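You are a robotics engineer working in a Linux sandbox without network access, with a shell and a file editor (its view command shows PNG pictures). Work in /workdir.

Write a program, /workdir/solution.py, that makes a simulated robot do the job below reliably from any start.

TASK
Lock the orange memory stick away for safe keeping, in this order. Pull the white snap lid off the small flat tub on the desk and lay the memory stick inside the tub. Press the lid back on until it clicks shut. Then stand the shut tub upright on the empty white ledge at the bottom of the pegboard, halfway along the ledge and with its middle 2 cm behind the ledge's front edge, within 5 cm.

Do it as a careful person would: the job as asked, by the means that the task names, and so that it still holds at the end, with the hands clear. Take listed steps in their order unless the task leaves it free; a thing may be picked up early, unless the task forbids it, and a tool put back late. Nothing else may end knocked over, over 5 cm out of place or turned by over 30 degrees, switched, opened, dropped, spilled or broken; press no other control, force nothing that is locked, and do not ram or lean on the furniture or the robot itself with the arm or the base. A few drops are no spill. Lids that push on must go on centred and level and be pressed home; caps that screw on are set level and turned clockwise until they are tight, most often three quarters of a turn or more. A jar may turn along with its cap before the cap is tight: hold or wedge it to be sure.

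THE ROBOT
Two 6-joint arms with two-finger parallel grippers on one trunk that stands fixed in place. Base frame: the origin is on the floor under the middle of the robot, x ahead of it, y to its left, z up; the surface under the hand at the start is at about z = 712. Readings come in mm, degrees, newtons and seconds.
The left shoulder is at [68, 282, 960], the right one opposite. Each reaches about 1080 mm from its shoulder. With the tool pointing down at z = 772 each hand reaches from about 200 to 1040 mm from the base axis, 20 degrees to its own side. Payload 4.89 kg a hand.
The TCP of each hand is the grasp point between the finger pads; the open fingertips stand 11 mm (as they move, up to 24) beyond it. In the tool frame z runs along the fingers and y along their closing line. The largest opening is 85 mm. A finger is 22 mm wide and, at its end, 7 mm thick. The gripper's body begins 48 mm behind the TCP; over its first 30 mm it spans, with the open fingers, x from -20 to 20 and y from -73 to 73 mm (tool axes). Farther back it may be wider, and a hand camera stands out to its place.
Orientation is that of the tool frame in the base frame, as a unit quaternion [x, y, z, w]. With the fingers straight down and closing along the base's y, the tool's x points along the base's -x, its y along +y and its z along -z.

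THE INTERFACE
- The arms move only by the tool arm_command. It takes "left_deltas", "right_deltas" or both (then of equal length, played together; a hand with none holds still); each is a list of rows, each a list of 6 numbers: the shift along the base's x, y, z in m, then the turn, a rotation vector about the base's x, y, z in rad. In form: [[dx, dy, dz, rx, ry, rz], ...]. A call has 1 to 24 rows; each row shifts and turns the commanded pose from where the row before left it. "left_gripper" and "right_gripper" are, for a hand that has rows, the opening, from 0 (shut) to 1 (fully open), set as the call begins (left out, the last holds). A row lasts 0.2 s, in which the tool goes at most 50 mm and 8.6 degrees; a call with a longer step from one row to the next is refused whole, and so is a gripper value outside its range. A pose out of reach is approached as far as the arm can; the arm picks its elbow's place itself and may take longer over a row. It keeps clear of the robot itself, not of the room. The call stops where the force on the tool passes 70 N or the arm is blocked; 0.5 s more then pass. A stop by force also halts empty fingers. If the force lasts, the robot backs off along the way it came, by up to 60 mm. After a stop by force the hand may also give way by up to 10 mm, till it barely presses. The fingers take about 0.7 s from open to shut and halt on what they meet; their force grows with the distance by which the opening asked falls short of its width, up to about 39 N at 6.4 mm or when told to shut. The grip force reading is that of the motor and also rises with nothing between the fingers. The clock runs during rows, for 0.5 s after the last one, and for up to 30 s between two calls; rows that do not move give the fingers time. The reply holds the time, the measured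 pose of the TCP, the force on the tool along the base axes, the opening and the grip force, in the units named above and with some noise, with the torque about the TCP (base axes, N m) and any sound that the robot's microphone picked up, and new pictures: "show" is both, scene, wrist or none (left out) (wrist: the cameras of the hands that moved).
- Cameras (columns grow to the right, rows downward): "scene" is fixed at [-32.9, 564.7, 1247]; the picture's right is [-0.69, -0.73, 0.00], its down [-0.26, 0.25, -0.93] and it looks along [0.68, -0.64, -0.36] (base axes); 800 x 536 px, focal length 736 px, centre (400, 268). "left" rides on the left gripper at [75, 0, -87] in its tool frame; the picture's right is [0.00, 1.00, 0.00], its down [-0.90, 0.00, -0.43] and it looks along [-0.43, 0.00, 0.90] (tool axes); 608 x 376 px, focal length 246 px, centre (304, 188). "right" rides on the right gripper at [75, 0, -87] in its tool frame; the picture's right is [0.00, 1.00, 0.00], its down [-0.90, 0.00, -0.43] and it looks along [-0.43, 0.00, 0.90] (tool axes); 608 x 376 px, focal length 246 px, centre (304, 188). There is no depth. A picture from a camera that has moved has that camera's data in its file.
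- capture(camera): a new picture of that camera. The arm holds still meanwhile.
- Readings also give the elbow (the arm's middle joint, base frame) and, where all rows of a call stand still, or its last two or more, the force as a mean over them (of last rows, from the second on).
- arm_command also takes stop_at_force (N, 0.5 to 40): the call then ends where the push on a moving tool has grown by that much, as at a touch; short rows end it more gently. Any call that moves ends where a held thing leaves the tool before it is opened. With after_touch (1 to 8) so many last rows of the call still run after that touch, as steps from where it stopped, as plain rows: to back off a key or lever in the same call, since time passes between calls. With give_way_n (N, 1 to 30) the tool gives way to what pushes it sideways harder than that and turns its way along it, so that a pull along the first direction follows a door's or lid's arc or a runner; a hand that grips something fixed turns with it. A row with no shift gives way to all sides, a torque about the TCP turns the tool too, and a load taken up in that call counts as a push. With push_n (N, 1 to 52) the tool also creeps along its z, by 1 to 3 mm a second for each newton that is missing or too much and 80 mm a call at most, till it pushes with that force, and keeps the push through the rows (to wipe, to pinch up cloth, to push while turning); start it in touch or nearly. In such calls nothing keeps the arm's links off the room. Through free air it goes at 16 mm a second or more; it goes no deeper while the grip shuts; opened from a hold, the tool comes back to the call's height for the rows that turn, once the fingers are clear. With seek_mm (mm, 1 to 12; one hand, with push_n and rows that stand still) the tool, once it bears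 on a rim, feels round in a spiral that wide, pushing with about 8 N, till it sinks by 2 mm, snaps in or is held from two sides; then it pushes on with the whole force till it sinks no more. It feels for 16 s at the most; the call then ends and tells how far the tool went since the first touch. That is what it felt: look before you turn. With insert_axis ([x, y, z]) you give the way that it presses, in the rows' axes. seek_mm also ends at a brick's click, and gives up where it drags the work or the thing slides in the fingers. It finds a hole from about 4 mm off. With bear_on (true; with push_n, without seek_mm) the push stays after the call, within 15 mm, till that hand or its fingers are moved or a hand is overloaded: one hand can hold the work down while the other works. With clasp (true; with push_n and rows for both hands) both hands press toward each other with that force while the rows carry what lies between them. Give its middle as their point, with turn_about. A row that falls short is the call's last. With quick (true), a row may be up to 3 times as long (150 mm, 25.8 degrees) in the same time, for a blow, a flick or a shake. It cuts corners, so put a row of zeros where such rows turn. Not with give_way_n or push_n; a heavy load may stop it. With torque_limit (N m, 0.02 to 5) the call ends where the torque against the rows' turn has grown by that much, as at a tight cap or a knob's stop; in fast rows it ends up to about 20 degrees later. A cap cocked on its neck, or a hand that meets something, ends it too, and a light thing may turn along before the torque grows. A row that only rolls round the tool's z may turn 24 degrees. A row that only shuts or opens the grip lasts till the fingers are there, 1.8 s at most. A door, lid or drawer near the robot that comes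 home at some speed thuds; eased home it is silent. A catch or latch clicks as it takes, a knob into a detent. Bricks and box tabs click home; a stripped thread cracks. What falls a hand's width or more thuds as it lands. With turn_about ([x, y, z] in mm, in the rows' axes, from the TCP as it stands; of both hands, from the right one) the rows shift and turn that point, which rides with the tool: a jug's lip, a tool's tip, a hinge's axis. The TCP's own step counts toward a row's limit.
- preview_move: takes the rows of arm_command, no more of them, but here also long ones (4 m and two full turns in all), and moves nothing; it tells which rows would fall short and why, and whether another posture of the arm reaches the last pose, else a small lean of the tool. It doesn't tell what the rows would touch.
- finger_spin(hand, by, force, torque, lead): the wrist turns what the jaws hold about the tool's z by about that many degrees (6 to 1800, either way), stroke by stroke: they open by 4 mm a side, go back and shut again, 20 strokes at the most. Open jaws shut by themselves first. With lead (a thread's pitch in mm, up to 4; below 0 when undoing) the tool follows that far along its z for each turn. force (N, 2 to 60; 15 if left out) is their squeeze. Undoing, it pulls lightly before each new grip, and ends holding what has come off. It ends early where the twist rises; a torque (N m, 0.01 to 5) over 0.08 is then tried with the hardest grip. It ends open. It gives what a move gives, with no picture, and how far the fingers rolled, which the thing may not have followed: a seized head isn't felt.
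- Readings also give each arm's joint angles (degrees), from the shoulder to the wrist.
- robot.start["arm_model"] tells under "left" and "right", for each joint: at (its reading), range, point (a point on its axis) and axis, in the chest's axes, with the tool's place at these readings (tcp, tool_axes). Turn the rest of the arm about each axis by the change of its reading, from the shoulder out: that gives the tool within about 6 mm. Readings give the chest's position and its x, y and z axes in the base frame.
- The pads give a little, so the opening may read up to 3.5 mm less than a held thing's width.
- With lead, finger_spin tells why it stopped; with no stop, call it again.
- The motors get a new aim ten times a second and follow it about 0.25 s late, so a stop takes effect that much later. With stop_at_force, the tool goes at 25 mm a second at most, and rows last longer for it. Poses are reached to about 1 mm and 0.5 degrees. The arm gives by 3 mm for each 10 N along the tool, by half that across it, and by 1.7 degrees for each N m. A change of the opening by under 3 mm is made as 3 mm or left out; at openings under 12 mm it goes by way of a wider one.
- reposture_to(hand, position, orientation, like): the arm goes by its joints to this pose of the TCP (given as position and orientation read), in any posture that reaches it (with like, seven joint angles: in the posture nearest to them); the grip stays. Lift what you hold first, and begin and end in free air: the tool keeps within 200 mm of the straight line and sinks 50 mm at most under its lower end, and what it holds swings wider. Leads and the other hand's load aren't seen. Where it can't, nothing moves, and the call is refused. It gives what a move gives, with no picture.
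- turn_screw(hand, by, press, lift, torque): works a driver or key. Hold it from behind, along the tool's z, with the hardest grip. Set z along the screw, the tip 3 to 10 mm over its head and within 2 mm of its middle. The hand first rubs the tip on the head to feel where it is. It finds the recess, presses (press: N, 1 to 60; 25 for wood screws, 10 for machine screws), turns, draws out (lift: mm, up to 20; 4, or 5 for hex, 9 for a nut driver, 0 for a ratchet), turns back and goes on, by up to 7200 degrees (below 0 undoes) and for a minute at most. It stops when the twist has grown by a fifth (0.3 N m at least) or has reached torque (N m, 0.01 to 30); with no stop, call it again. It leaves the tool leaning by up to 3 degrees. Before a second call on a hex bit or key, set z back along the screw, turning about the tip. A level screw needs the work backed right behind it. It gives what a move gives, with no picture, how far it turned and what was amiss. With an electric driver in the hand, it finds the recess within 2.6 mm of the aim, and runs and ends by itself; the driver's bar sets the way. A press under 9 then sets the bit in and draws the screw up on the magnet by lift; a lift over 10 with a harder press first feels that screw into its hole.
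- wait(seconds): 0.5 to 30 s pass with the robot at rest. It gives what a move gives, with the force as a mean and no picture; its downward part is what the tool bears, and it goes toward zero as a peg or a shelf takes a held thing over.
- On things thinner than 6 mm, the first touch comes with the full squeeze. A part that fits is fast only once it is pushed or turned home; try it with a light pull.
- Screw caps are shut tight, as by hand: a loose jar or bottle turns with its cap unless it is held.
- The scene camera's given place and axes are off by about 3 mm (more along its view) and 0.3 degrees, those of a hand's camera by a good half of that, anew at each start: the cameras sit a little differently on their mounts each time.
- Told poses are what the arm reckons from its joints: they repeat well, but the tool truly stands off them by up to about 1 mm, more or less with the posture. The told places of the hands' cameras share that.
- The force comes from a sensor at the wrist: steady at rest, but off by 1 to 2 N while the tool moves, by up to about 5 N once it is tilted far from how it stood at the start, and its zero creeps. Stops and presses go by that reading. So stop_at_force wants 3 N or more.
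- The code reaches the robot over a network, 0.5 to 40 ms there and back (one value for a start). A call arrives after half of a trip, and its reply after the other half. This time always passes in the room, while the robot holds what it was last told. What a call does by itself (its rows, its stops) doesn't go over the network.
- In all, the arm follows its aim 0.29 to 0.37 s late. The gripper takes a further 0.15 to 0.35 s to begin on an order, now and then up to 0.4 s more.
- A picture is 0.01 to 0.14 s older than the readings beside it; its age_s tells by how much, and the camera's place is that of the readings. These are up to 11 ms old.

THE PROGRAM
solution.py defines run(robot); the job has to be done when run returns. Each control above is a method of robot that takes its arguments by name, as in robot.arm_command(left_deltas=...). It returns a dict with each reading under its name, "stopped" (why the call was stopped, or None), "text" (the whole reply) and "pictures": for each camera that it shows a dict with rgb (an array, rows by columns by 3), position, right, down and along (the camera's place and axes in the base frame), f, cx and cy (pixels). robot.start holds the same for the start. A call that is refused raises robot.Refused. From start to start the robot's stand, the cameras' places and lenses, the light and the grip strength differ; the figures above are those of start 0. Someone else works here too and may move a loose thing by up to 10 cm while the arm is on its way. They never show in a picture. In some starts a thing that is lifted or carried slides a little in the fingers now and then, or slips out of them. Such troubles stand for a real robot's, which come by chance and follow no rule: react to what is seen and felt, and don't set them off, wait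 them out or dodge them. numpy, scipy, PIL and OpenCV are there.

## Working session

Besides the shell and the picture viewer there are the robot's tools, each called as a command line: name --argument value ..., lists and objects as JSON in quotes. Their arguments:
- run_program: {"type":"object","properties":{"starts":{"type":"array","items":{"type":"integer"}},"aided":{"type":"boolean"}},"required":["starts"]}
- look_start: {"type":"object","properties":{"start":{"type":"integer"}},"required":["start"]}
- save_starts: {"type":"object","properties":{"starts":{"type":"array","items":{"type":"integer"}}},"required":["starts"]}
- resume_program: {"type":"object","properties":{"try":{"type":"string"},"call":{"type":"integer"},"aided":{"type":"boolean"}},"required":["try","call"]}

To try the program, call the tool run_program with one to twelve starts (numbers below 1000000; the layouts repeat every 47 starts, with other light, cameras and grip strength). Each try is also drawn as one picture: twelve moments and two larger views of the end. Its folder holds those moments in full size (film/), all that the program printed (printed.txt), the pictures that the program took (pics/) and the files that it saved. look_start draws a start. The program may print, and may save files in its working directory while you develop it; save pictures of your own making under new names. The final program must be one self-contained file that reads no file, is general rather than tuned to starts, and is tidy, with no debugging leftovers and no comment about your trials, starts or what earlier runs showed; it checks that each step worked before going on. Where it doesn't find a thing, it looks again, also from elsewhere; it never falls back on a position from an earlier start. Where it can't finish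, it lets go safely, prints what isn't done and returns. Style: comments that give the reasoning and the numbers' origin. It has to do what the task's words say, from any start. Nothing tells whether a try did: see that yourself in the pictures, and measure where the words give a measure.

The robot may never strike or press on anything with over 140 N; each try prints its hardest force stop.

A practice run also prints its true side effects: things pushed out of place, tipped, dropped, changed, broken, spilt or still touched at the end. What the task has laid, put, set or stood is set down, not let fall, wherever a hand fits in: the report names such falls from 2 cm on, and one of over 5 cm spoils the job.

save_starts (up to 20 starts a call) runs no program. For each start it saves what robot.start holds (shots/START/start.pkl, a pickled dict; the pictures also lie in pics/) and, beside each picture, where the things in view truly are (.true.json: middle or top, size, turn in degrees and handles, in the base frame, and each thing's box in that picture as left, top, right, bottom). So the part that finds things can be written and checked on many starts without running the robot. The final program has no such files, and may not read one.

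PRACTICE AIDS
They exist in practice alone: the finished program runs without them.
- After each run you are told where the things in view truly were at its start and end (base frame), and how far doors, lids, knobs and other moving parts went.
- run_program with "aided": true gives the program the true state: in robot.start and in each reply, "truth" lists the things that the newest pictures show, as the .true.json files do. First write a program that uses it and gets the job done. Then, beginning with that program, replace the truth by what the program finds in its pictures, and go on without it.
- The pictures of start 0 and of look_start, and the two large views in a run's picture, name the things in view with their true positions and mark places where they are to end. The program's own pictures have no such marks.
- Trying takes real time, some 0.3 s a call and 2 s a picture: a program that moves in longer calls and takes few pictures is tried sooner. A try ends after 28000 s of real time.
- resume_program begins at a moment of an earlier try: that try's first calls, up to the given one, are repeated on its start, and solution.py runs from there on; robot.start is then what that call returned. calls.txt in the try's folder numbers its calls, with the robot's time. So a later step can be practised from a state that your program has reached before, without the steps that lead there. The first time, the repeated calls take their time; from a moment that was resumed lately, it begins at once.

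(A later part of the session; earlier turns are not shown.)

View /workdir/v.png

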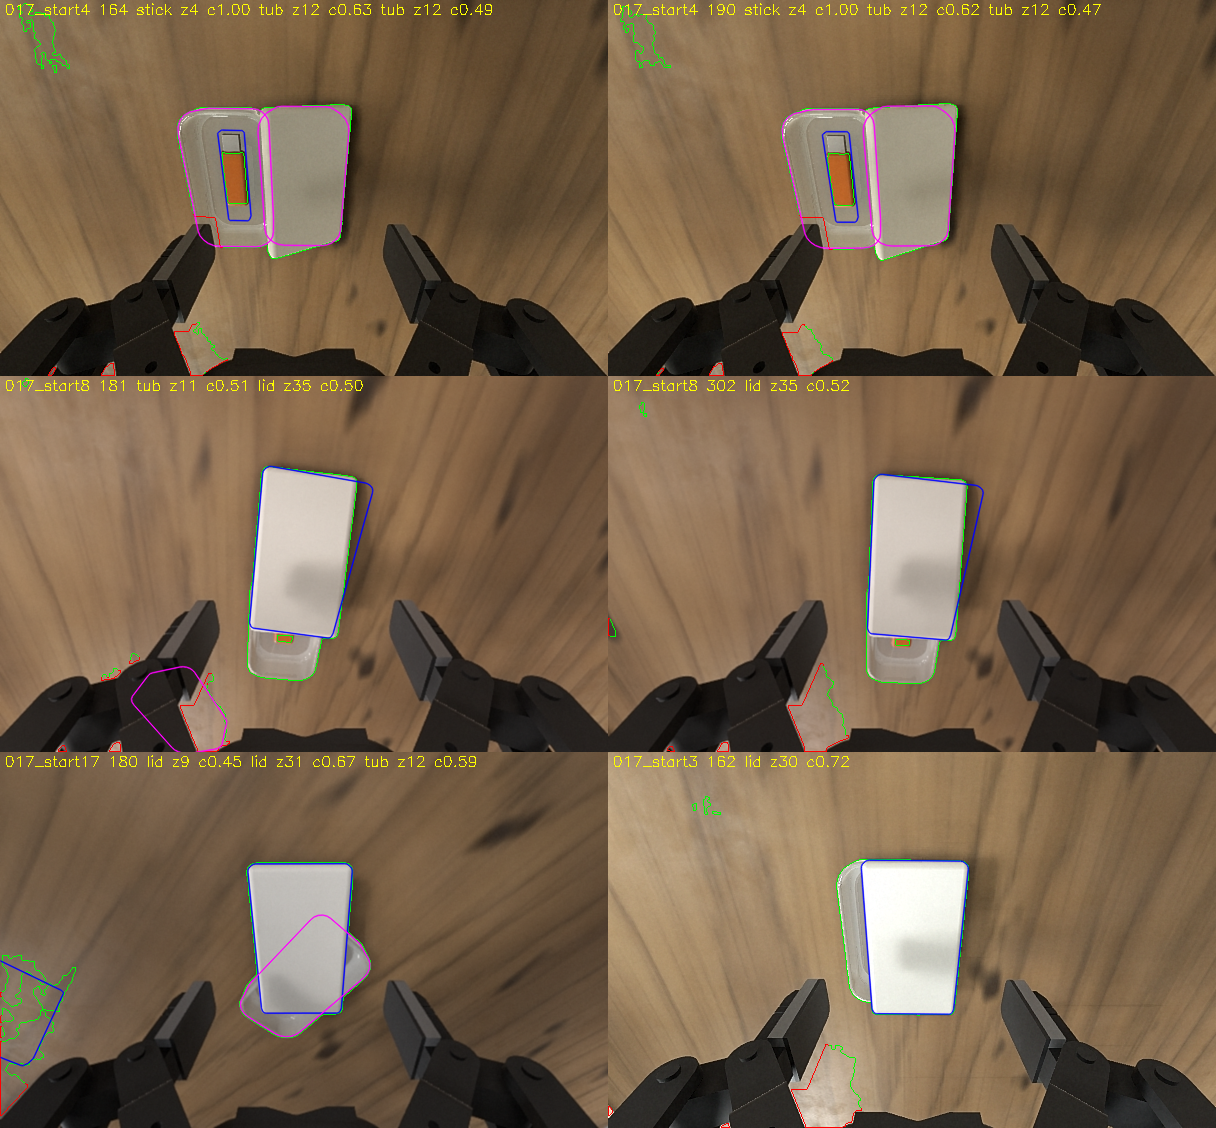

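```bash
cd /workdir; wc dev/main.py; sed -n 1,420p dev/main.py
```

```text
  976  5768 47300 dev/main.py
"""Shut the orange memory stick in the snap-lid tub and stand the tub on the pegboard's ledge.

The left hand does the work and, with its camera, all the looking.  The right hand only holds
the tub while the lid is pulled off.  Between the steps everything lies on the desk, so the
remedy for a thing that has slipped or was moved is always the same: put down what is held,
look again and repeat the step.

Lengths are in mm, angles in degrees, forces in N and places in the base frame.
"""
import math
from collections import namedtuple

import cv2
import numpy as np
from scipy.optimize import least_squares
from scipy.spatial.transform import Rotation

# The robot's figures, from its description.
DESK_ABOUT = 712.0                      # height of the desk until it has been touched
FULL_OPENING = 85.0
CAMERA = np.array([75.0, 0.0, -87.0])   # the hand camera's place in the tool frame
CAMERA_LEAN = 25.0                      # a tool tilted this far has its camera looking down
STILL = [0.0] * 6

# The things' sizes (length, width, height), as measured in pictures and between the jaws.
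LID_SIZE = (111.0, 62.0, 13.0)
TUB_SIZE = (106.0, 60.0, 24.0)
SHUT_HEIGHT = 38.0                      # the tub with its lid home
LID_ON_DESK = LID_SIZE[2] / 2           # height of the lid's middle when it lies by itself
LID_ON_TUB = SHUT_HEIGHT - LID_SIZE[2] / 2
TUB_FLOOR = 4.0
STICK_THICKNESS = 9.0

HOVER = 95.0    # TCP height for close looks: 0.7 mm a pixel, and a tub fills a third of the view
SETBACKS = 14   # so many steps may go wrong in all before the job is given up


class Trouble(Exception):
    """A step did not go as planned."""


# ---------------------------------------------------------------------------------- geometry

def turn(axis, degrees):
    return Rotation.from_euler(axis, degrees, degrees=True).as_matrix()


def up(height):
    return np.array([0.0, 0.0, height])


def aim(heading, tilt=0.0):
    """Tool pointing down, camera side toward `heading`, fingers swung that way by `tilt`."""
    return turn('z', heading) @ np.diag([1.0, -1.0, -1.0]) @ turn('y', tilt)


def heading_of(rot, lowest=45.0):
    """Direction of a thing's length, as the one of its two headings from `lowest` on.

    The left wrist can roll to headings from about 10 to 300.
    """
    return lowest + (math.degrees(math.atan2(rot[1, 0], rot[0, 0])) - lowest) % 180


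def angle_between(rot_a, rot_b):
    return math.degrees(Rotation.from_matrix(rot_a @ rot_b.T).magnitude())


def fingertips(opening):
    """How far the fingertips stand beyond the TCP: they swing forward as they shut."""
    return float(np.interp(opening, [18, 62, 85], [24.5, 18.5, 11.0]))


def ring(length, width, radius, z):
    """Points round a level rectangle with rounded corners."""
    arc = np.radians(np.linspace(0, 90, 6))
    corner = np.c_[length / 2 - radius * (1 - np.cos(arc)),
                   width / 2 - radius * (1 - np.sin(arc)), np.full(6, z)]
    return np.vstack([corner * [i, j, 1] for i in (1, -1) for j in (1, -1)])


def block(length, width, height, radius):
    """Points on a box with rounded edges."""
    return np.vstack([ring(length - 2 * inset, width - 2 * inset, radius - inset, side * z)
                      for inset, z in ((0, height / 2 - radius), (radius, height / 2),
                                       (0.3 * radius, height / 2 - 0.3 * radius))
                      for side in (1, -1)])


# Each shape is a list of convex parts about its middle; the shut tub's middle is its lid's.
LID = block(*LID_SIZE, 4.0)
TUB = np.vstack([ring(TUB_SIZE[0], 59.2, 15, 12), ring(103, 53.5, 11, -12)])
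SHAPES = {'lid': [LID], 'tub': [TUB], 'shut tub': [LID, TUB + up(12 - LID_ON_TUB)],
          'stick': [block(75, 18, STICK_THICKNESS, 2.0)]}     # its plug may be at either end

# Ways in which a fit may move a thing: 0-2 shift along, 3-5 turn about its own x, y, z.
ON_DESK, LEVEL, IN_JAWS, ANYHOW = [0, 1, 5], [0, 1, 2, 5], [0, 1, 2, 4, 5], [0, 1, 2, 3, 4, 5]


class Thing(namedtuple('Thing', 'kind centre rot cover')):
    """A thing's pose, and the share of its outline that the picture bears out."""

    def parts(self):
        return [part @ self.rot.T + self.centre for part in SHAPES[self.kind]]

    def footprint(self):
        return cv2.convexHull(np.vstack(self.parts())[:, :2].astype(np.float32))

    def moved(self, ways, amounts):
        change = np.zeros(6)
        change[ways] = amounts
        spin = Rotation.from_rotvec(np.radians(change[3:])).as_matrix()
        return self._replace(centre=self.centre + self.rot @ change[:3], rot=self.rot @ spin)


# ------------------------------------------------------------------------------------ seeing

def square(size):
    return np.ones((size, size), np.uint8)


class View:
    """A picture from the hand camera, split by colour into wood, pale and orange."""

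    def __init__(self, picture, hand, optics, load=None):
        self.told = (np.array(picture['position'], float),
                     np.array([picture['right'], picture['down'], picture['along']], float))
        self.tool = hand.rot
        self.correct(optics)
        self.focal = picture['f']
        self.middle = np.array([picture['cx'], picture['cy']]) - 0.5

        # The tone, log(blue / red), is taken relative to the wood's, which removes shading and
        # colour cast alike: the lid then has 0.45, the milky tub 0.35, the stick -0.6 or less.
        rgb = cv2.GaussianBlur(np.asarray(picture['rgb'], np.float32), (0, 0), 0.8) + 4
        light, tone = rgb.mean(axis=2), np.log(rgb[..., 2] / rgb[..., 0])
        lit = light > 0.45 * np.percentile(light, 70)
        wood = lit & (abs(tone - np.percentile(tone[lit], 25)) < 0.08)
        self.tone = tone - np.median(tone[wood])

        # The gripper is dark grey but for its light pads, whose places are known.
        covered = np.zeros(tone.shape, np.uint8)
        pad = np.array([[x, hand.width / 2 + y, fingertips(hand.width) - z]
                        for x in (-11, 11) for y in (0, 8) for z in (0, 38)])
        pads = [hand.pos + (pad * [1, side, 1]) @ hand.rot.T for side in (1, -1)]
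        for part in pads + (load.parts() if load else []):
            cv2.fillConvexPoly(covered, self.hull(part).round().astype(np.int32), 1)
        dark = ((light < 0.8 * np.median(light[wood])) & (self.tone > 0.12)).astype(np.uint8)
        patches = cv2.connectedComponents(cv2.morphologyEx(dark, cv2.MORPH_OPEN, square(5)))[1]
        gripper = (patches > 0) & np.isin(patches, patches[-1])     # it reaches the bottom row
        self.hidden = cv2.dilate(gripper.astype(np.uint8), square(3)) | cv2.dilate(covered, square(9))
        # An outline that runs along something hidden, or along the frame, is no true edge.
        self.cut = cv2.dilate(self.hidden, square(7)) > 0
        self.cut[:2] = self.cut[-2:] = self.cut[:, :2] = self.cut[:, -2:] = True

    def correct(self, optics):
        """Apply the camera's shift and turn on its mount, and the pixels that blur adds."""
        place, axes = self.told
        self.place = place + self.tool @ optics[:3]
        self.axes = axes @ Rotation.from_rotvec(self.tool @ np.radians(optics[3:6])).as_matrix().T
        self.blur = optics[6]

    def project(self, points):
        local = (points - self.place) @ self.axes.T
        return self.middle + self.focal * local[..., :2] / np.maximum(local[..., 2:], 1.0)

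    def ground(self, pixels, height):
        """x and y of the points at this height that the pixels show."""
        rays = np.c_[(pixels - self.middle) / self.focal, np.ones(len(pixels))] @ self.axes
        reach = (height - self.place[2]) / np.minimum(rays[:, 2], -0.05)
        return (self.place + rays * reach[:, None])[:, :2].astype(np.float32)

    def hull(self, points):
        pixels = self.project(points)
        return pixels[cv2.convexHull(pixels.astype(np.float32), returnPoints=False)[:, 0]]

    def outside(self, pixels, thing):
        """How many pixels each point lies outside the thing's silhouette (below 0: inside)."""
        distances = []
        for part in thing.parts():
            hull = self.hull(part)
            along = np.roll(hull, -1, axis=0) - hull
            normals = np.c_[along[:, 1], -along[:, 0]] / (np.hypot(*along.T)[:, None] + 1e-9)
            distances.append((pixels @ normals.T - (hull * normals).sum(axis=1)).max(axis=1))
        return np.min(distances, axis=0) - self.blur

    def cover(self, pixels, thing):
        """Share of the thing's outline, as far as it can be seen, that has edge pixels on it."""
        hull = self.hull(np.vstack(thing.parts())).round().astype(np.int32)
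        length = abs(np.roll(hull, -1, axis=0) - hull).max(axis=1).sum()
        drawn = cv2.polylines(np.zeros_like(self.hidden), [hull], True, 1)
        visible = max(drawn[~self.cut].sum(), 0.4 * length, 1)
        return (abs(self.outside(pixels, thing)) < 1.5).sum() / visible

    def blobs(self, mask):
        """Each patch's outline, and which of its pixels are true edges."""
        mask = cv2.morphologyEx(mask & (1 - self.hidden), cv2.MORPH_OPEN, square(3))
        outlines = cv2.findContours(mask, cv2.RETR_EXTERNAL, cv2.CHAIN_APPROX_NONE)[0]
        return [(line[:, 0].astype(float), ~self.cut[line[:, 0, 1], line[:, 0, 0]])
                for line in outlines if len(line) > 16]

    def pale(self):
        return self.blobs((self.tone > 0.2) & (self.tone < 0.8))    # above that it is blue

    def orange(self):
        return self.blobs(self.tone < -0.35)

    def edges_near(self, thing, reach):
        """The pale edges within so many pixels of the thing's outline."""
        pixels = np.vstack([line[true] for line, true in self.pale()] + [np.zeros((0, 2))])
        return pixels[abs(self.outside(pixels, thing)) < reach]

    def desk_map(self, xs, ys, desk):
        """Tone of the desk at the grid points [x, y]; NaN where it can't be seen."""
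        grid = np.stack(np.meshgrid(xs, ys, [desk], indexing='ij'), axis=-1)[:, :, 0]
        pixels = self.project(grid).astype(np.float32)
        return cv2.remap(np.where(self.hidden, np.float32('nan'), self.tone), pixels, None,
                         cv2.INTER_NEAREST, borderValue=float('nan'))


def fit(thing, ways, sightings):
    """Move the thing until its silhouette lies on the edges of each (view, pixels)."""
    if min(len(pixels) for _, pixels in sightings) < 30:
        return thing._replace(cover=0.0)

    def misses(amounts):
        trial = thing.moved(ways, amounts)
        return np.concatenate([view.outside(pixels[::2], trial) for view, pixels in sightings])

    amounts = np.zeros(len(ways))
    for slack in (5.0, 1.0):    # pixels; first wide to catch the edges, then tight on strays
        amounts = least_squares(misses, amounts, loss='cauchy', f_scale=slack, max_nfev=25,
                                xtol=1e-4, ftol=1e-4).x
    thing = thing.moved(ways, amounts)
    return thing._replace(cover=min(view.cover(pixels, thing) for view, pixels in sightings))


def rectangle(points):
    """Middle, heading, length and width of the smallest rectangle round level points."""
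    middle, (a, b), angle = cv2.minAreaRect(points)
    return np.array(middle), angle + (90 if b > a else 0), max(a, b), min(a, b)


def placings(outline):
    """Where a tub or lid may lie in a patch: in its middle, or along one of its long edges."""
    yield rectangle(outline)[:2]
    corners = cv2.approxPolyDP(outline, 4.0, True)[:, 0].astype(float)
    sides = sorted(zip(corners, np.roll(corners, -1, axis=0)), key=lambda s: -math.dist(*s))
    for a, b in sides[:4]:
        along = (b - a) / math.dist(a, b)
        inward = np.array([-along[1], along[0]]) * np.sign(cv2.contourArea(outline, True))
        heading = math.degrees(math.atan2(along[1], along[0]))
        yield (a + b) / 2 + inward * LID_SIZE[1] / 2, heading
        if math.dist(a, b) < LID_SIZE[1] + 8:
            yield (a + b) / 2 + inward * LID_SIZE[0] / 2, heading + 90


def explain(view, pixels, outline, desk):
    """The lid or open tub that best accounts for these edges.

    The two are nearly of a size, but the tub's corners are round.  The lid's height is left
    free, as it tells whether the lid lies on the desk or on the tub.
    """
    best = Thing(None, None, None, 0.0)
    for middle, heading in placings(outline):
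        for kind, height, ways in (('tub', 12, ON_DESK), ('lid', 20, LEVEL)):
            guess = Thing(kind, np.r_[middle, desk + height], turn('z', heading), 0.0)
            thing = fit(guess, ways, [(view, pixels)])
            if thing.cover > best.cover and -10 < thing.centre[2] - desk < 50:
                best = thing
        if best.cover > 0.85:
            break
    return best


def things_in(view, desk):
    """Every stick, lid and open tub on the desk that the view shows."""
    things = []
    for line, _ in view.orange():
        middle, heading, length, width = rectangle(view.ground(line, desk + 6))
        if 30 < length < 60 and 6 < width < 30:     # the orange body is 41 x 18 x 9
            things.append(Thing('stick', np.r_[middle, desk + STICK_THICKNESS / 2],
                                turn('z', heading), 1.0))
    for line, true in view.pale():
        outline, pixels = view.ground(line, desk + 20), line[true]
        if not 3000 < cv2.contourArea(outline) < 22000:     # from half a tub to tub and lid
            continue
        for _ in range(2):      # tub and lid make one patch where they touch
            thing = explain(view, pixels, outline, desk)
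            if thing.cover < 0.45:
                break
            things.append(thing)
            pixels = pixels[view.outside(pixels, thing) > 3]
    return things


def lies_in(stick, tub):
    """Whether both ends of the stick's body are within the tub's rim."""
    ends = stick.centre + np.outer([20, -20], stick.rot[:, 0])
    return bool((abs((ends - tub.centre) @ tub.rot)[:, :2] < np.array(TUB_SIZE[:2]) / 2).all())


def ledge_corners(view):
    """Rays to the ledge's right and left front corners, seen from above against the desk.

    The wall and all on it make one pale patch, from which the ledge stands out as a step:
    two short edges that run toward the robot, with a straight front between them.
    """
    line, true = max(view.pale(), key=lambda blob: len(blob[0]), default=(None, None))
    if line is None:
        return None
    level = view.place[2] - view.focal      # on this level a millimetre is about a pixel
    plan = view.ground(line, level)
    bends, plan = cv2.approxPolyDP(plan, 3.0, True)[:, 0], plan[true]
    found = {1: [], -1: []}                 # by the way in which the front leaves the corner
    for before, bend, after in zip(np.roll(bends, 1, axis=0), bends, np.roll(bends, -1, axis=0)):
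        side, front = sorted((before - bend, after - bend), key=lambda leg: abs(leg[1]))
        if side[0] > max(12, 3 * abs(side[1])) and abs(front[1]) > max(35, 5 * abs(front[0])):
            way = int(np.sign(front[1]))
            # Blur rounds the corner, so it is taken from the means of its two edges.
            back, across = ((plan - bend) * [1, way]).T
            on_front = (abs(back) < 4) & (across > 5) & (across < 35)
            on_side = (abs(across) < 4) & (back > 4) & (back < side[0] - 4)
            if on_front.sum() > 10 and on_side.sum() > 3:
                found[way].append([plan[on_front, 0].mean(), plan[on_side, 1].mean(), level])
    # Things that hang in front of the wall cut corners into it too, but those lie farther back.
    pairs = [(right, left) for right in found[1] for left in found[-1]
             if 80 < left[1] - right[1] < 300 and abs(left[0] - right[0]) < 6]
    return np.array(min(pairs)) - view.place if pairs else None


def triangulate(places, rays):
    """The point nearest to rays from these places, and how far it is from them."""
    across = [np.eye(3) - np.outer(ray, ray) / (ray @ ray) for ray in rays]
    point = np.linalg.solve(sum(across), sum(a @ place for a, place in zip(across, places)))
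    return point, max(np.linalg.norm(a @ (point - place)) for a, place in zip(across, places))


# ------------------------------------------------------------------------------------ moving

class Link:
    """The robot's latest readings, and the state of the lid as told by its clicks."""

    def __init__(self, robot):
        self.robot, self.readings, self.lid_on = robot, robot.start, True

    def command(self, **arguments):
        try:
            self.readings = self.robot.arm_command(**arguments)
        except self.robot.Refused as refusal:
            raise Trouble(f'a move was refused ({refusal})') from refusal
        self.listen(self.readings)
        return self.readings['stopped']

    def picture(self, camera):
        reply = self.robot.capture(camera=camera)
        self.listen(reply)
        return reply['pictures'][camera]

    def listen(self, reply):
        heard = str(reply.get('heard') or '')
        if 'snap' in heard or 'pop' in heard:
            self.lid_on = heard.rfind('snap') > heard.rfind('pop')


class Hand:
    def __init__(self, link, name):
        self.link, self.name, self.squeezing = link, name, False

    def reading(self, what):
        return np.array(self.link.readings[f'{self.name}_{what}'], float)

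    @property
    def pos(self):
        return self.reading('position')

    @property
    def rot(self):
        return Rotation.from_quat(self.reading('orientation')).as_matrix()

    @property
    def force(self):
        return self.reading('wrist_force')

    @property
    def width(self):
        return float(self.reading('width'))

    @property
    def holding(self):
        return self.squeezing and self.width > 4

    def send(self, rows, opening=None, touch=None, **arguments):
        """Play the rows; true if they ended early at a push of `touch` newtons."""
        deltas = f'{self.name}_deltas'
        if touch is not None:
            arguments['stop_at_force'] = touch
        if opening is not None:
            arguments[f'{self.name}_gripper'] = opening / FULL_OPENING
            self.squeezing = False
        for first in range(0, len(rows), 24):
            arguments[deltas] = [list(map(float, row)) for row in rows[first:first + 24]]
            stopped = self.link.command(**arguments)
            if stopped and touch and 'as much as was asked' in stopped:
                return True
            if stopped:
                # Fingers that have lost their load need a second to shut and so to show it.
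                self.link.command(**{deltas: [STILL] * 5})
                raise Trouble(f'{self.name} hand {stopped.split(";")[0]}')
        return False

    def go(self, pos=None, rot=None, step=40.0, opening=None, touch=None):
        """Move in a straight line, `step` mm a row; true if a touch ended the move."""
        start = self.rot
        pos = self.pos if pos is None else np.asarray(pos, float)
        rot = start if rot is None else rot
        # The heading changes without passing 0, where the wrist's roll has its ends.
        headings = [math.degrees(math.atan2(r[0, 1], -r[1, 1])) % 360 for r in (start, rot)]
        roll = headings[1] - headings[0]
        rest = Rotation.from_matrix(turn('z', -roll) @ rot @ start.T).as_rotvec()
```

```bash
cd /workdir; sed -n 420,976p dev/main.py
```

```text
        rest = Rotation.from_matrix(turn('z', -roll) @ rot @ start.T).as_rotvec()
        count = math.ceil(max(1, np.linalg.norm(pos - self.pos) / step,
                              (abs(roll) + math.degrees(np.linalg.norm(rest))) / 8.0))
        share = np.linspace(0, 1, count + 1)[:, None]
        turned = Rotation.from_euler('z', share * roll, True) * Rotation.from_rotvec(share * rest)
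        rows = [np.r_[(pos - self.pos) / 1000 / count, spin]
                for spin in (turned[1:] * turned[:-1].inv()).as_rotvec()]
        # A last still row lets the arm, which lags by a third of a second, come to rest.
        return self.send(rows + [STILL], opening, touch)

    def nudge(self, shift):
        self.send([np.r_[np.asarray(shift) / 1000, 0, 0, 0], STILL])

    def squeeze(self):
        self.send([STILL], opening=0)
        self.squeezing = True

    def release(self, opening):
        self.send([STILL], opening=min(opening, FULL_OPENING))


# ----------------------------------------------------------------------------------- the job

class Job:
    # The tub is opened in the air, its far end down by this angle.  The holding hand then
    # takes its near end lengthwise, 32 degrees above the level, where its body clears the desk.
    SLOPE = turn('x', -32)
    HOLD = aim(90, 58)
    HOLD_AT = np.array([0.0, -28.0, 9.0])   # from the tub's underside; pads 5 mm under the lid
    LID_SPOT = np.array([115.0, 40.0, 0.0])  # from the tub: room for open fingers between them
    MIDDLE = (570, 70)                      # of the area in which both hands work at ease
    PARK = np.array([400.0, -480.0, 1000.0])  # the right hand, out of the left one's way

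    def __init__(self, robot):
        self.link = Link(robot)
        self.hand, self.holder = Hand(self.link, 'left'), Hand(self.link, 'right')
        self.desk = DESK_ABOUT
        self.optics = np.r_[np.zeros(6), 0.7]
        self.wall = self.ledge = None
        self.in_sight = []      # the things in the latest picture
        self.seen = {}          # each kind of thing as it was last seen
        self.load = None        # the left hand's load, in the tool frame
        self.rest = None        # the TCP pose at which that load stands on the desk
        self.blocked = None     # the thing at which the last grip was blocked
        self.calibrated = self.filled = self.shelved = self.lid_aside = False

    def run(self):
        setbacks = 0
        while not self.shelved and setbacks < SETBACKS:
            try:
                self.clear_hands()
                self.next_step()()
            except Trouble as trouble:
                print(f'Setback: {trouble}.')
                setbacks += 1
                self.lid_aside = False
        for _ in range(3):
            try:
                self.clear_hands()
                break
            except Trouble as trouble:
                print(f'While letting go: {trouble}.')
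        print(self.report())

    def next_step(self):
        if not self.calibrated:
            return self.calibrate
        if self.ledge is None:
            return self.find_ledge
        if self.link.lid_on:
            return self.shelve if self.filled else self.open_tub
        if not self.lid_aside:
            return self.lay_lid_aside
        return self.close_tub if self.filled else self.put_stick_in

    def report(self):
        if self.shelved:
            return 'Done: the stick is in the shut tub, and the tub stands on the ledge.'
        left = ['pulling the lid off', 'laying the stick in the tub', 'pressing the lid on',
                'standing the tub on the ledge']
        done = 2 + self.link.lid_on if self.filled else 1 - self.link.lid_on
        return 'Not done: ' + ', '.join(left[done:]) + '.'

    # ---- looking

    def on_desk(self, point, height=0.0):
        return np.array([point[0], point[1], self.desk + height])

    def carried(self):
        """Where the left hand's load is now."""
        return self.load._replace(centre=self.hand.pos + self.hand.rot @ self.load.centre,
                                  rot=self.hand.rot @ self.load.rot)

    def view(self, mask_load=True):
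        load = self.carried() if mask_load and self.hand.holding else None
        return View(self.link.picture('left'), self.hand, self.optics, load)

    def look(self):
        """What lies in a new picture, on the part of the desk where the hand can work."""
        self.in_sight = [thing for thing in things_in(self.view(), self.desk)
                         if 320 < thing.centre[0] < self.wall - 150 and abs(thing.centre[1]) < 450]
        return self.in_sight

    def spot(self, kind, near):
        """The thing of this kind that is nearest to a place in a new picture, or None."""
        return min((thing for thing in self.look() if thing.kind == kind), default=None,
                   key=lambda thing: np.linalg.norm(thing.centre[:2] - near[:2]))

    def overview(self, x, y, height=390.0):
        """From 390 mm the camera sees the desk from 17 cm behind the TCP to the wall."""
        self.hand.go(self.on_desk((x, y), height), aim(180), opening=FULL_OPENING)

    def leads(self, kind):
        """Places worth a close look: where it was last seen, then what overviews turn up."""
        if kind in self.seen:
            yield self.seen[kind]
        if self.hand.holding:
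            return
        for x, y, height in ((480, 50, 390), (480, -130, 300), (480, 250, 300), (650, 50, 280),
                             (380, 50, 280), (650, -150, 250), (650, 300, 280)):
            self.overview(x, y, height)
            things = [thing for thing in self.look() if (thing.kind == 'stick') == (kind == 'stick')]
            # From afar a tub may pass for a lid, so the other kind is tried as well.
            yield from sorted(things, key=lambda thing: (thing.kind != kind, -thing.cover))[:2]

    def find(self, kind, behind=0.0):
        """Measure a thing from close above it, or from `behind` mm short of that."""
        for thing in self.leads(kind):
            for _ in range(4):
                aimed_at, rot = thing, aim(heading_of(thing.rot))
                self.hand.go(self.on_desk(thing.centre, HOVER) - behind * rot[:, 0], rot,
                             step=25 if self.hand.holding else 40,
                             opening=None if self.hand.holding else FULL_OPENING)
                thing = self.spot(kind, aimed_at.centre)
                if thing is None:
                    break
                if (np.linalg.norm(thing.centre[:2] - aimed_at.centre[:2]) < 12
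                        and abs(thing.rot[:, 0] @ aimed_at.rot[:, 1]) < 0.2):
                    self.seen[kind] = thing
                    return thing
        raise Trouble(f'the {kind} was not found')

    def check_load(self):
        """Measure the lid between the fingers anew; gives how far it has slid and pitched."""
        if not self.hand.holding:
            raise Trouble(f'the {self.load.kind} slipped out of the fingers')
        view, expected = self.view(mask_load=False), self.carried()
        expected = expected._replace(kind='shut tub' if self.link.lid_on else 'lid')
        load = fit(expected, IN_JAWS, [(view, view.edges_near(expected, 25))])
        if load.cover < 0.6:
            raise Trouble(f'the {load.kind} has shifted in the fingers')
        self.load = load._replace(centre=(load.centre - self.hand.pos) @ self.hand.rot,
                                  rot=self.hand.rot.T @ load.rot)
        slid = np.linalg.norm(self.load.centre - self.gripped.centre)
        pitched = angle_between(self.load.rot, self.gripped.rot)
        if slid > 8 or pitched > 6:
            raise Trouble(f'the {load.kind} slid {slid:.0f} mm and turned {pitched:.0f} degrees')

    def free_place(self, near, x_span, y_span, ignoring=None):
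        """The place nearest to `near` with bare desk over these spans about it."""
        self.overview(near[0] - 60, near[1], 330)
        view = self.view()
        xs, ys = np.arange(300, self.wall, 5.0), np.arange(-400, 500, 5.0)
        tone = view.desk_map(xs, ys, self.desk)
        cost = np.where(np.isnan(tone), 0.1, abs(tone) > 0.25)    # unseen desk is second best
        grid = np.stack(np.meshgrid(xs, ys, [self.desk], indexing='ij'), axis=-1).reshape(-1, 3)
        if ignoring:
            cost[(view.outside(view.project(grid), ignoring) < 6).reshape(cost.shape)] = 0

        def price(place):
            x, y = xs - place[0], ys - place[1]
            taken = cost[(x > x_span[0]) & (x < x_span[1])][:, (y > y_span[0]) & (y < y_span[1])]
            return 10 * taken.sum() + math.dist(place, near[:2])

        # Both hands work at ease from 45 to 70 cm ahead, a little left of the middle.
        return self.on_desk(min(((x, y) for x in range(450, 701, 10)
                                 for y in range(-50, 201, 10)), key=price))

    def feel(self, place, rot, lowest):
        """Lower the shut fingertips from a place; gives the height they touch at, or None."""
        tips = fingertips(0) * rot[:, 2]
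        self.hand.go(place - tips, rot, opening=0)
        touched = self.hand.go(np.r_[place[:2], lowest] - tips, touch=3)
        height = (self.hand.pos + tips)[2]
        self.hand.go(place - tips)
        return height if touched else None

    # ---- getting one's bearings

    def calibrate(self):
        """Find the wall, the desk's height and how the camera sits on its mount.

        The camera may be 4 mm from its told place, while the lid must go on within 2 mm.  Seen
        with several wrist rolls and from several distances, the shut tub shows that offset.
        """
        xs = np.arange(700, 1200, 5.0)
        self.overview(480, 50)
        tone = self.view().desk_map(xs, np.arange(-150, 250, 5.0), self.desk)
        white = (tone > 0.25).sum(axis=1) > 2 * (tone < 0.25).sum(axis=1)
        if not white.any():
            raise Trouble('the wall was not found')
        self.wall = xs[np.argmax(white)]

        lid = self.find('lid')
        bare = self.free_place(lid.centre + self.LID_SPOT, (-30, 30), (-30, 30))
        self.hand.go(bare + up(HOVER), aim(135), opening=0)
        height = self.feel(bare + up(20), aim(135), self.desk - 20)
        if height is None:
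            raise Trouble('the desk was not felt')
        self.desk = height
        self.hand.go(bare + up(HOVER))

        lid = self.find('lid')
        tub = Thing('shut tub', self.on_desk(lid.centre, LID_ON_TUB), lid.rot, 0.0)
        heading = heading_of(lid.rot)
        across = heading + (90 if heading < 150 else -90)
        sightings = []
        for direction, behind, height in ((heading, 0, HOVER), (across, 50, HOVER),
                                          (across, -20, 230), (heading, 45, 120)):
            rot = aim(direction)
            self.hand.go(self.on_desk(tub.centre, height) - behind * rot[:, 0], rot)
            view = self.view()
            sightings.append((view, view.edges_near(tub, 20)))
        if min(len(pixels) for _, pixels in sightings) < 100:
            raise Trouble('the tub was moved while it was measured')

        def misses(unknowns):
            """The unknowns are the optics' seven figures and the tub's pose."""
            trial = tub.moved(ON_DESK, unknowns[7:])
            for view, _ in sightings:
                view.correct(unknowns[:7])
            # The mount's turn is known to be small (0.2 degrees) and is held near that.
            return np.concatenate([view.outside(pixels[::2], trial) for view, pixels in sightings]
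                                  + 4 * [unknowns[3:6] / 0.3])

        solution = np.zeros(10)
        for slack in (5.0, 1.0):
            solution = least_squares(misses, solution, loss='cauchy', f_scale=slack).x
        misses(solution)
        tub = tub.moved(ON_DESK, solution[7:])
        if (min(view.cover(pixels, tub) for view, pixels in sightings) < 0.7
                or np.linalg.norm(solution[:3]) > 12):
            raise Trouble('the views of the tub do not agree')
        self.optics, self.calibrated = solution[:7], True

    def find_ledge(self):
        """Look down along the wall until two views give the ledge's front corners."""
        rot = aim(45, CAMERA_LEAN)
        sightings = []
        # The hand stays 12 cm off the wall, clear of what hangs on the board.
        for y in (220, 120, 20, 170, 70, 320, 420):
            self.hand.go(np.array([self.wall - 170, y, self.desk + 480]) - rot @ CAMERA, rot,
                         opening=0)
            view = self.view()
            corners = ledge_corners(view)
            if corners is not None:
                sightings.append((view.place, *corners))
            if len(sightings) < 2 or corners is None:
                continue
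            places, *rays = zip(*sightings)
            (right, miss_a), (left, miss_b) = (triangulate(places, corner) for corner in rays)
            if (max(miss_a, miss_b) < 3 and abs(left[2] - right[2]) < 10
                    and left[1] - right[1] > LID_SIZE[0] and left[2] > self.desk + 60):
                self.ledge = (left + right) / 2
                return
            sightings.pop(0)
        raise Trouble('the ledge was not found')

    # ---- picking up and putting down

    def slide_clear(self, thing, away_from):
        """Drag a thing 5 cm from a place under the shut fingertips, which grip it better than
        the desk does."""
        hand, rot = self.hand, aim(heading_of(thing.rot))
        way = self.on_desk(thing.centre) - self.on_desk(away_from)
        way /= max(np.linalg.norm(way), 1e-6)
        start = self.on_desk(thing.centre + 4 * way, fingertips(0))
        hand.go(self.on_desk(start, HOVER), rot)
        hand.go(start + up(55), opening=0)
        if hand.go(start + up(5), touch=3):
            hand.send([np.r_[way * 0.003, 0, 0, 0]] * 16, push_n=6)
            self.seen[thing.kind] = thing._replace(centre=thing.centre + 48 * way)
        hand.go(hand.pos + up(50))
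        raise Trouble(f'the {thing.kind} had to be slid clear')

    def pick(self, thing, rot, above, opening, widths):
        """Grip a thing with the TCP `above` its middle; its width must lie within `widths`."""
        hand, target = self.hand, thing.centre + up(above)
        # A finger is 22 mm wide and, at the height of the tub's rim, 14 mm thick.
        fingers = (target + ring(28, opening + 32, 1, 0) @ rot.T)[:, :2].astype(np.float32)
        for other in self.in_sight:
            top = np.vstack(other.parts())[:, 2].max()
            if (other.kind != thing.kind and top > target[2] - fingertips(widths[0])
                    and cv2.intersectConvexConvex(cv2.convexHull(fingers), other.footprint())[0]):
                self.slide_clear(thing, other.centre)
        hand.go(target - 45 * rot[:, 2], rot, opening=opening)
        if hand.go(target, touch=5):
            hand.go(target - 45 * rot[:, 2])
            if self.blocked == thing.kind:      # twice running: it wasn't just being moved
                self.blocked = None
                self.slide_clear(thing, thing.centre + thing.rot[:, 0] * np.sign(
                    (thing.centre - self.on_desk(self.MIDDLE)) @ thing.rot[:, 0] + 1e-6))
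            self.blocked = thing.kind
            raise Trouble(f'the fingers met something beside the {thing.kind}')
        self.blocked = None
        again = self.spot(thing.kind, thing.centre)
        if again is None or np.linalg.norm(again.centre[:2] - thing.centre[:2]) > 5:
            raise Trouble(f'the {thing.kind} is no longer between the fingers')
        # The jaws will centre it and square it up.
        centre = (np.r_[again.centre[:2], thing.centre[2]] - hand.pos) @ hand.rot * [1, 0, 1]
        level = turn('z', math.degrees(math.atan2(hand.rot[0, 1], -hand.rot[1, 1])))
        self.load = self.gripped = Thing(thing.kind, centre, hand.rot.T @ level, 1.0)
        self.rest = hand.pos, hand.rot
        hand.squeeze()
        if not widths[0] < hand.width < widths[1]:
            raise Trouble(f'the jaws shut to {hand.width:.0f} mm on the {thing.kind}')

    def pick_lid(self, lid, rot, above):
        self.pick(lid, rot, above, 78, (LID_SIZE[1] - 4, LID_SIZE[1] + 3))

    def lid_at(self, height):
        """Find the lid, which is expected to lie with its middle at this height."""
        lid = self.find('lid')
        if abs(lid.centre[2] - self.desk - height) > 7:
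            if lid.centre[2] - self.desk < LID_ON_DESK + 7:
                self.link.lid_on = False
            raise Trouble(f'the lid lies {lid.centre[2] - self.desk:.0f} mm above the desk')
        return lid._replace(centre=self.on_desk(lid.centre, height))

    def put_down(self):
        """Set the left hand's load down at its resting place, by feel."""
        hand, (pos, rot) = self.hand, self.rest
        if np.linalg.norm(hand.pos[:2] - pos[:2]) > 5:
            height = max(hand.pos[2], pos[2] + 70)
            hand.go(np.r_[hand.pos[:2], height], step=20)
            hand.go(np.r_[pos[:2], height], rot, step=25)
        if hand.pos[2] > pos[2] + 55:
            hand.go(pos + up(55), rot, step=25)
        hand.go(pos - up(1), rot, touch=3)
        if hand.pos[2] > pos[2] + 8:    # it hangs askew: ease it flat rather than let it fall
            hand.go(pos, touch=15)
        hand.release(hand.width + 14)
        hand.go(hand.pos + up(HOVER / 2))

    def set_tub_down(self):
        """The right hand stands the tub on its far edge and lowers the near end about that."""
        holder = self.holder
        reach = np.array([0, TUB_SIZE[0] / 2, 0]) - self.HOLD_AT
        edge = self.on_desk(holder.pos + self.SLOPE @ reach)
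        holder.go(edge - self.SLOPE @ reach, touch=4)
        # The tub turns between the pads at 10 to 15 N.  At 8 degrees the fingers are about to
        # reach the desk, and the near end has 1 cm left to sink.
        for slope in (20, 12, 8):
            if holder.go(edge - turn('x', -slope) @ reach, self.HOLD, touch=25):
                break

    def clear_hands(self):
        """Put down whatever is held, and bring both hands into free air."""
        hand, holder = self.hand, self.holder
        if self.ledge is not None and hand.pos[0] > self.wall - 200 and hand.pos[2] > self.desk + 150:
            hand.go(hand.pos + up(10), touch=8)
            hand.go([self.wall - 230, *hand.pos[1:]], step=25)
        if holder.holding and not (hand.holding and self.link.lid_on):
            if not hand.holding:
                hand.go(opening=FULL_OPENING)
            if hand.pos[1] < holder.pos[1] + 110:
                hand.go(hand.pos + 25 * self.SLOPE[:, 2], step=10)
                hand.go(self.on_desk(holder.pos + [0, 125, 0], 100), aim(90), step=20)
            self.set_tub_down()
        if np.linalg.norm(holder.pos - self.PARK) > 10:
            if holder.pos[2] < self.desk + 200:
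                if holder.holding:
                    holder.release(76)
                holder.go(holder.pos - 60 * holder.rot[:, 2] + up(10), step=20)
                holder.go(holder.pos + [0, -60, 100])
            holder.go(self.PARK, aim(120), opening=FULL_OPENING)
        if hand.holding:
            self.put_down()
        if hand.pos[2] < self.desk + HOVER - 5:
            hand.go(self.on_desk(hand.pos, HOVER))

    # ---- the steps

    def open_tub(self):
        """Lift the tub by its lid, hand its body to the right hand, and pull the lid off."""
        hand, holder, slope = self.hand, self.holder, self.SLOPE
        along, normal = slope[:, 1], slope[:, 2]
        lid = self.lid_at(LID_ON_TUB)
        bench = self.free_place(lid.centre, (-50, 170), (-120, 115), lid._replace(kind='shut tub'))
        lid = self.lid_at(LID_ON_TUB)
        # The fingertips end 2 mm above the lid's lower edge, leaving the tub's walls free.
        above = fingertips(LID_SIZE[1]) - LID_SIZE[2] / 2 + 2
        self.pick_lid(lid, aim(heading_of(lid.rot)), above)
        self.seen['tub'] = Thing('tub', bench, turn('z', 90), 0.0)
        hand.go(hand.pos + up(25), step=15)
        hand.go(bench + up(LID_ON_TUB + above + 30), aim(90), step=20)
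        self.check_load()
        # 45 mm up, the tub's low end stays 17 mm above the desk.
        hand.go(bench + up(45) + (LID_ON_TUB + above) * normal, slope @ aim(90), step=15)
        hold = self.carried().centre - LID_ON_TUB * normal + slope @ self.HOLD_AT
        holder.go(hold - 100 * along + up(30), self.HOLD)
        holder.go(hold - 57 * along)
        if holder.go(hold, touch=6):
            raise Trouble('the right hand met something on its way to the tub')
        holder.squeeze()
        if not TUB_SIZE[1] - 4 < holder.width < TUB_SIZE[1] + 1:   # the lid is 2 mm wider
            raise Trouble(f'the right hand shut to {holder.width:.0f} mm, not on the tub')

        resting = hand.force
        for _ in range(20):     # the two arms give 1 mm for about 1.5 N
            hand.nudge(2 * normal)
            if not self.link.lid_on or (resting - hand.force) @ normal > 45:
                break
        if self.link.lid_on:
            hand.go(hand.pos - ((resting - hand.force) @ normal / 1.5) * normal)
            raise Trouble('the lid did not come off')
        spot = bench + self.LID_SPOT
        self.rest = spot + up(LID_ON_DESK + above), aim(90)
        self.seen['lid'] = Thing('lid', spot, turn('z', 90), 0.0)

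    def lay_lid_aside(self):
        """Make sure that the loose lid lies flat on the desk and apart from the tub."""
        lid = self.find('lid')
        height = lid.centre[2] - self.desk
        if height > LID_ON_TUB - 6:
            spot = self.free_place(lid.centre + self.LID_SPOT, (-60, 60), (-70, 70))
            lid = self.lid_at(LID_ON_TUB)
            self.pick_lid(lid, aim(heading_of(lid.rot)), 14)
            self.rest = spot + up(LID_ON_DESK + 14), aim(90)
            self.seen['lid'] = Thing('lid', spot, turn('z', 90), 0.0)
            raise Trouble('the lid had to be lifted off the tub')
        if height > LID_ON_DESK + 5 or lid.cover < 0.8:
            tubs = [thing for thing in self.in_sight if thing.kind == 'tub'] + [self.seen['tub']]
            self.slide_clear(lid, tubs[0].centre)
        self.lid_aside = True

    def stick_is_in(self):
        tub = self.find('tub')
        return any(thing.kind == 'stick' and lies_in(thing, tub) for thing in self.in_sight)

    def put_stick_in(self):
        hand = self.hand
        self.filled = self.stick_is_in()
        if self.filled:
            return
        stick = self.find('stick')
        # The fingertips end 2 mm above the desk.
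        above = fingertips(18) + 2 - STICK_THICKNESS / 2
        self.pick(stick, aim(heading_of(stick.rot)), above, 38, (6, 21))
        hand.go(self.on_desk(hand.pos, HOVER), step=20)
        tub = self.find('tub', behind=45)
        if not hand.holding:
            raise Trouble('the stick slipped out of the fingers')
        rot = aim(heading_of(tub.rot))
        floor = self.on_desk(tub.centre, TUB_FLOOR + STICK_THICKNESS / 2 + above)
        hand.go(floor + up(35), rot, step=20)
        if not hand.go(floor - up(3), touch=3) or hand.pos[2] > floor[2] + 9:
            raise Trouble("the stick did not come to rest on the tub's floor")
        # Opened by 9 mm the backs of the fingers would jam between the tub's walls.
        hand.release(hand.width + 4)
        hand.go(floor + up(40), step=10)
        self.filled = self.stick_is_in()
        if not self.filled:
            raise Trouble('the stick is not in the tub')

    def close_tub(self):
        hand = self.hand
        self.filled = self.stick_is_in()
        if not self.filled:
            raise Trouble('the stick is not in the tub')
        lid = self.lid_at(LID_ON_DESK)
        self.pick_lid(lid, aim(heading_of(lid.rot)), 14)
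        hand.go(self.on_desk(hand.pos, 85), step=20)
        tub = self.seen['tub']
        # The lid takes within about 2 mm of the middle; later tries feel round that.
        for offset in ((0, 0), (1.5, 0), (-1.5, 0), (0, 1.5), (0, -1.5)):
            # The held lid hides part of the tub, so each end is seen from a place of its own.
            rot = aim(heading_of(tub.rot))
            sightings = []
            for behind in (120, 40):
                hand.go(self.on_desk(tub.centre, 85) - behind * rot[:, 0], rot, step=25)
                if not sightings:
                    self.check_load()
                view = self.view()
                sightings.append((view, view.edges_near(tub, 20)))
            tub = fit(tub, ON_DESK, sightings)
            if tub.cover < 0.6:
                raise Trouble('the tub is no longer where it was seen')
            rot = aim(heading_of(tub.rot, heading_of(rot) - 90))
            home = self.on_desk(tub.centre, LID_ON_TUB) + rot @ ([*offset, 0] - self.load.centre)
            if self.press(home, rot):
                hand.release(76)
                self.seen['lid'] = tub._replace(kind='lid')
                return
            hand.go(home + up(40), step=15)
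        raise Trouble('the lid did not click shut')

    def press(self, home, rot):
        """Press the held lid down to where it is home; true once it has clicked."""
        hand = self.hand
        hand.go(home + up(20), rot, step=20)
        hand.go(home + up(9))
        resting = hand.force
        # The arm bends sideways under load, so each step of 2 mm also steers it back.
        for _ in range(22):
            push = hand.force - resting
            if self.link.lid_on or push[2] > 45 or hand.pos[2] < home[2] - 9:
                break
            hand.nudge(np.r_[(0.8 * (home - hand.pos) + 0.1 * push)[:2], -2.0])
        hand.nudge(up((hand.force - resting)[2] / 2 + 0.5))     # 2 N a mm: the load is off
        return self.link.lid_on

    def shelve(self):
        """Set the shut tub on the ledge's front, slide it back until it is flat, and check."""
        hand, ledge = self.hand, self.ledge
        lid = self.lid_at(LID_ON_TUB)
        # A grip from aslant keeps the wrist from under the things that hang above the ledge.
        # The pads' lowest corners end 3 mm above the tub's underside.
        self.pick_lid(lid, aim(heading_of(lid.rot, 115), CAMERA_LEAN), -7)
        hand.go(hand.pos + up(45), step=15)
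        self.check_load()

        # The open hand reaches 66 mm to either side and the ledge is only 75 deep, so the tub
        # can go in no farther than 12 mm, with the wrist leaning away from the board.
        lean = turn('y', -7)
        rot = lean @ aim(270, CAMERA_LEAN)
        hand.go(self.on_desk(ledge - [150, 0, 0], 85), rot, step=25)
        hand.go(ledge + [-150, 0, 65], step=25)
        self.check_load()
        goal = ledge + [12, 0, 0] + lean @ up(LID_ON_TUB) - rot @ self.load.centre
        hand.go(goal + [-85, 0, 38], step=20)
        if hand.go(goal + up(38), touch=5):
            raise Trouble('the tub met something on its way over the ledge')
        # It lands on the lip at the ledge's front, 7 mm high, with its near side 4 mm down.
        touched = hand.go(goal - up(6), touch=3)
        if not touched or hand.pos[2] > goal[2] + 20:
            hand.go(hand.pos + up(15))
            raise Trouble('the tub did not meet the ledge where it should')
        hand.release(70)
        hand.go(hand.pos - 50 * rot[:, 2], touch=6)

        # Shut fingers, 7 mm thick each, push the tub until its near side is behind the lip.
        rot = turn('y', -20) @ aim(270)
        tips = fingertips(0) * rot[:, 2]
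        hand.go(ledge + [-50, 0, 75] - tips, rot, opening=0)
        hand.go(ledge + [-50, 0, 19] - tips)
        hand.go(ledge + [-7, 0, 19] - tips, touch=5)
        hand.go(ledge + [-30, 0, 19] - tips)
        hand.go(ledge + [-30, 0, 60] - tips)
        tops = [self.feel(ledge + [x, 0, 60], rot, ledge[2] + 25) for x in (14, 34)]
        if None in tops or abs(tops[0] - tops[1]) > 3:
            raise Trouble('the tub does not stand flat on the ledge')
        self.shelved = True


def run(robot):
    Job(robot).run()
```

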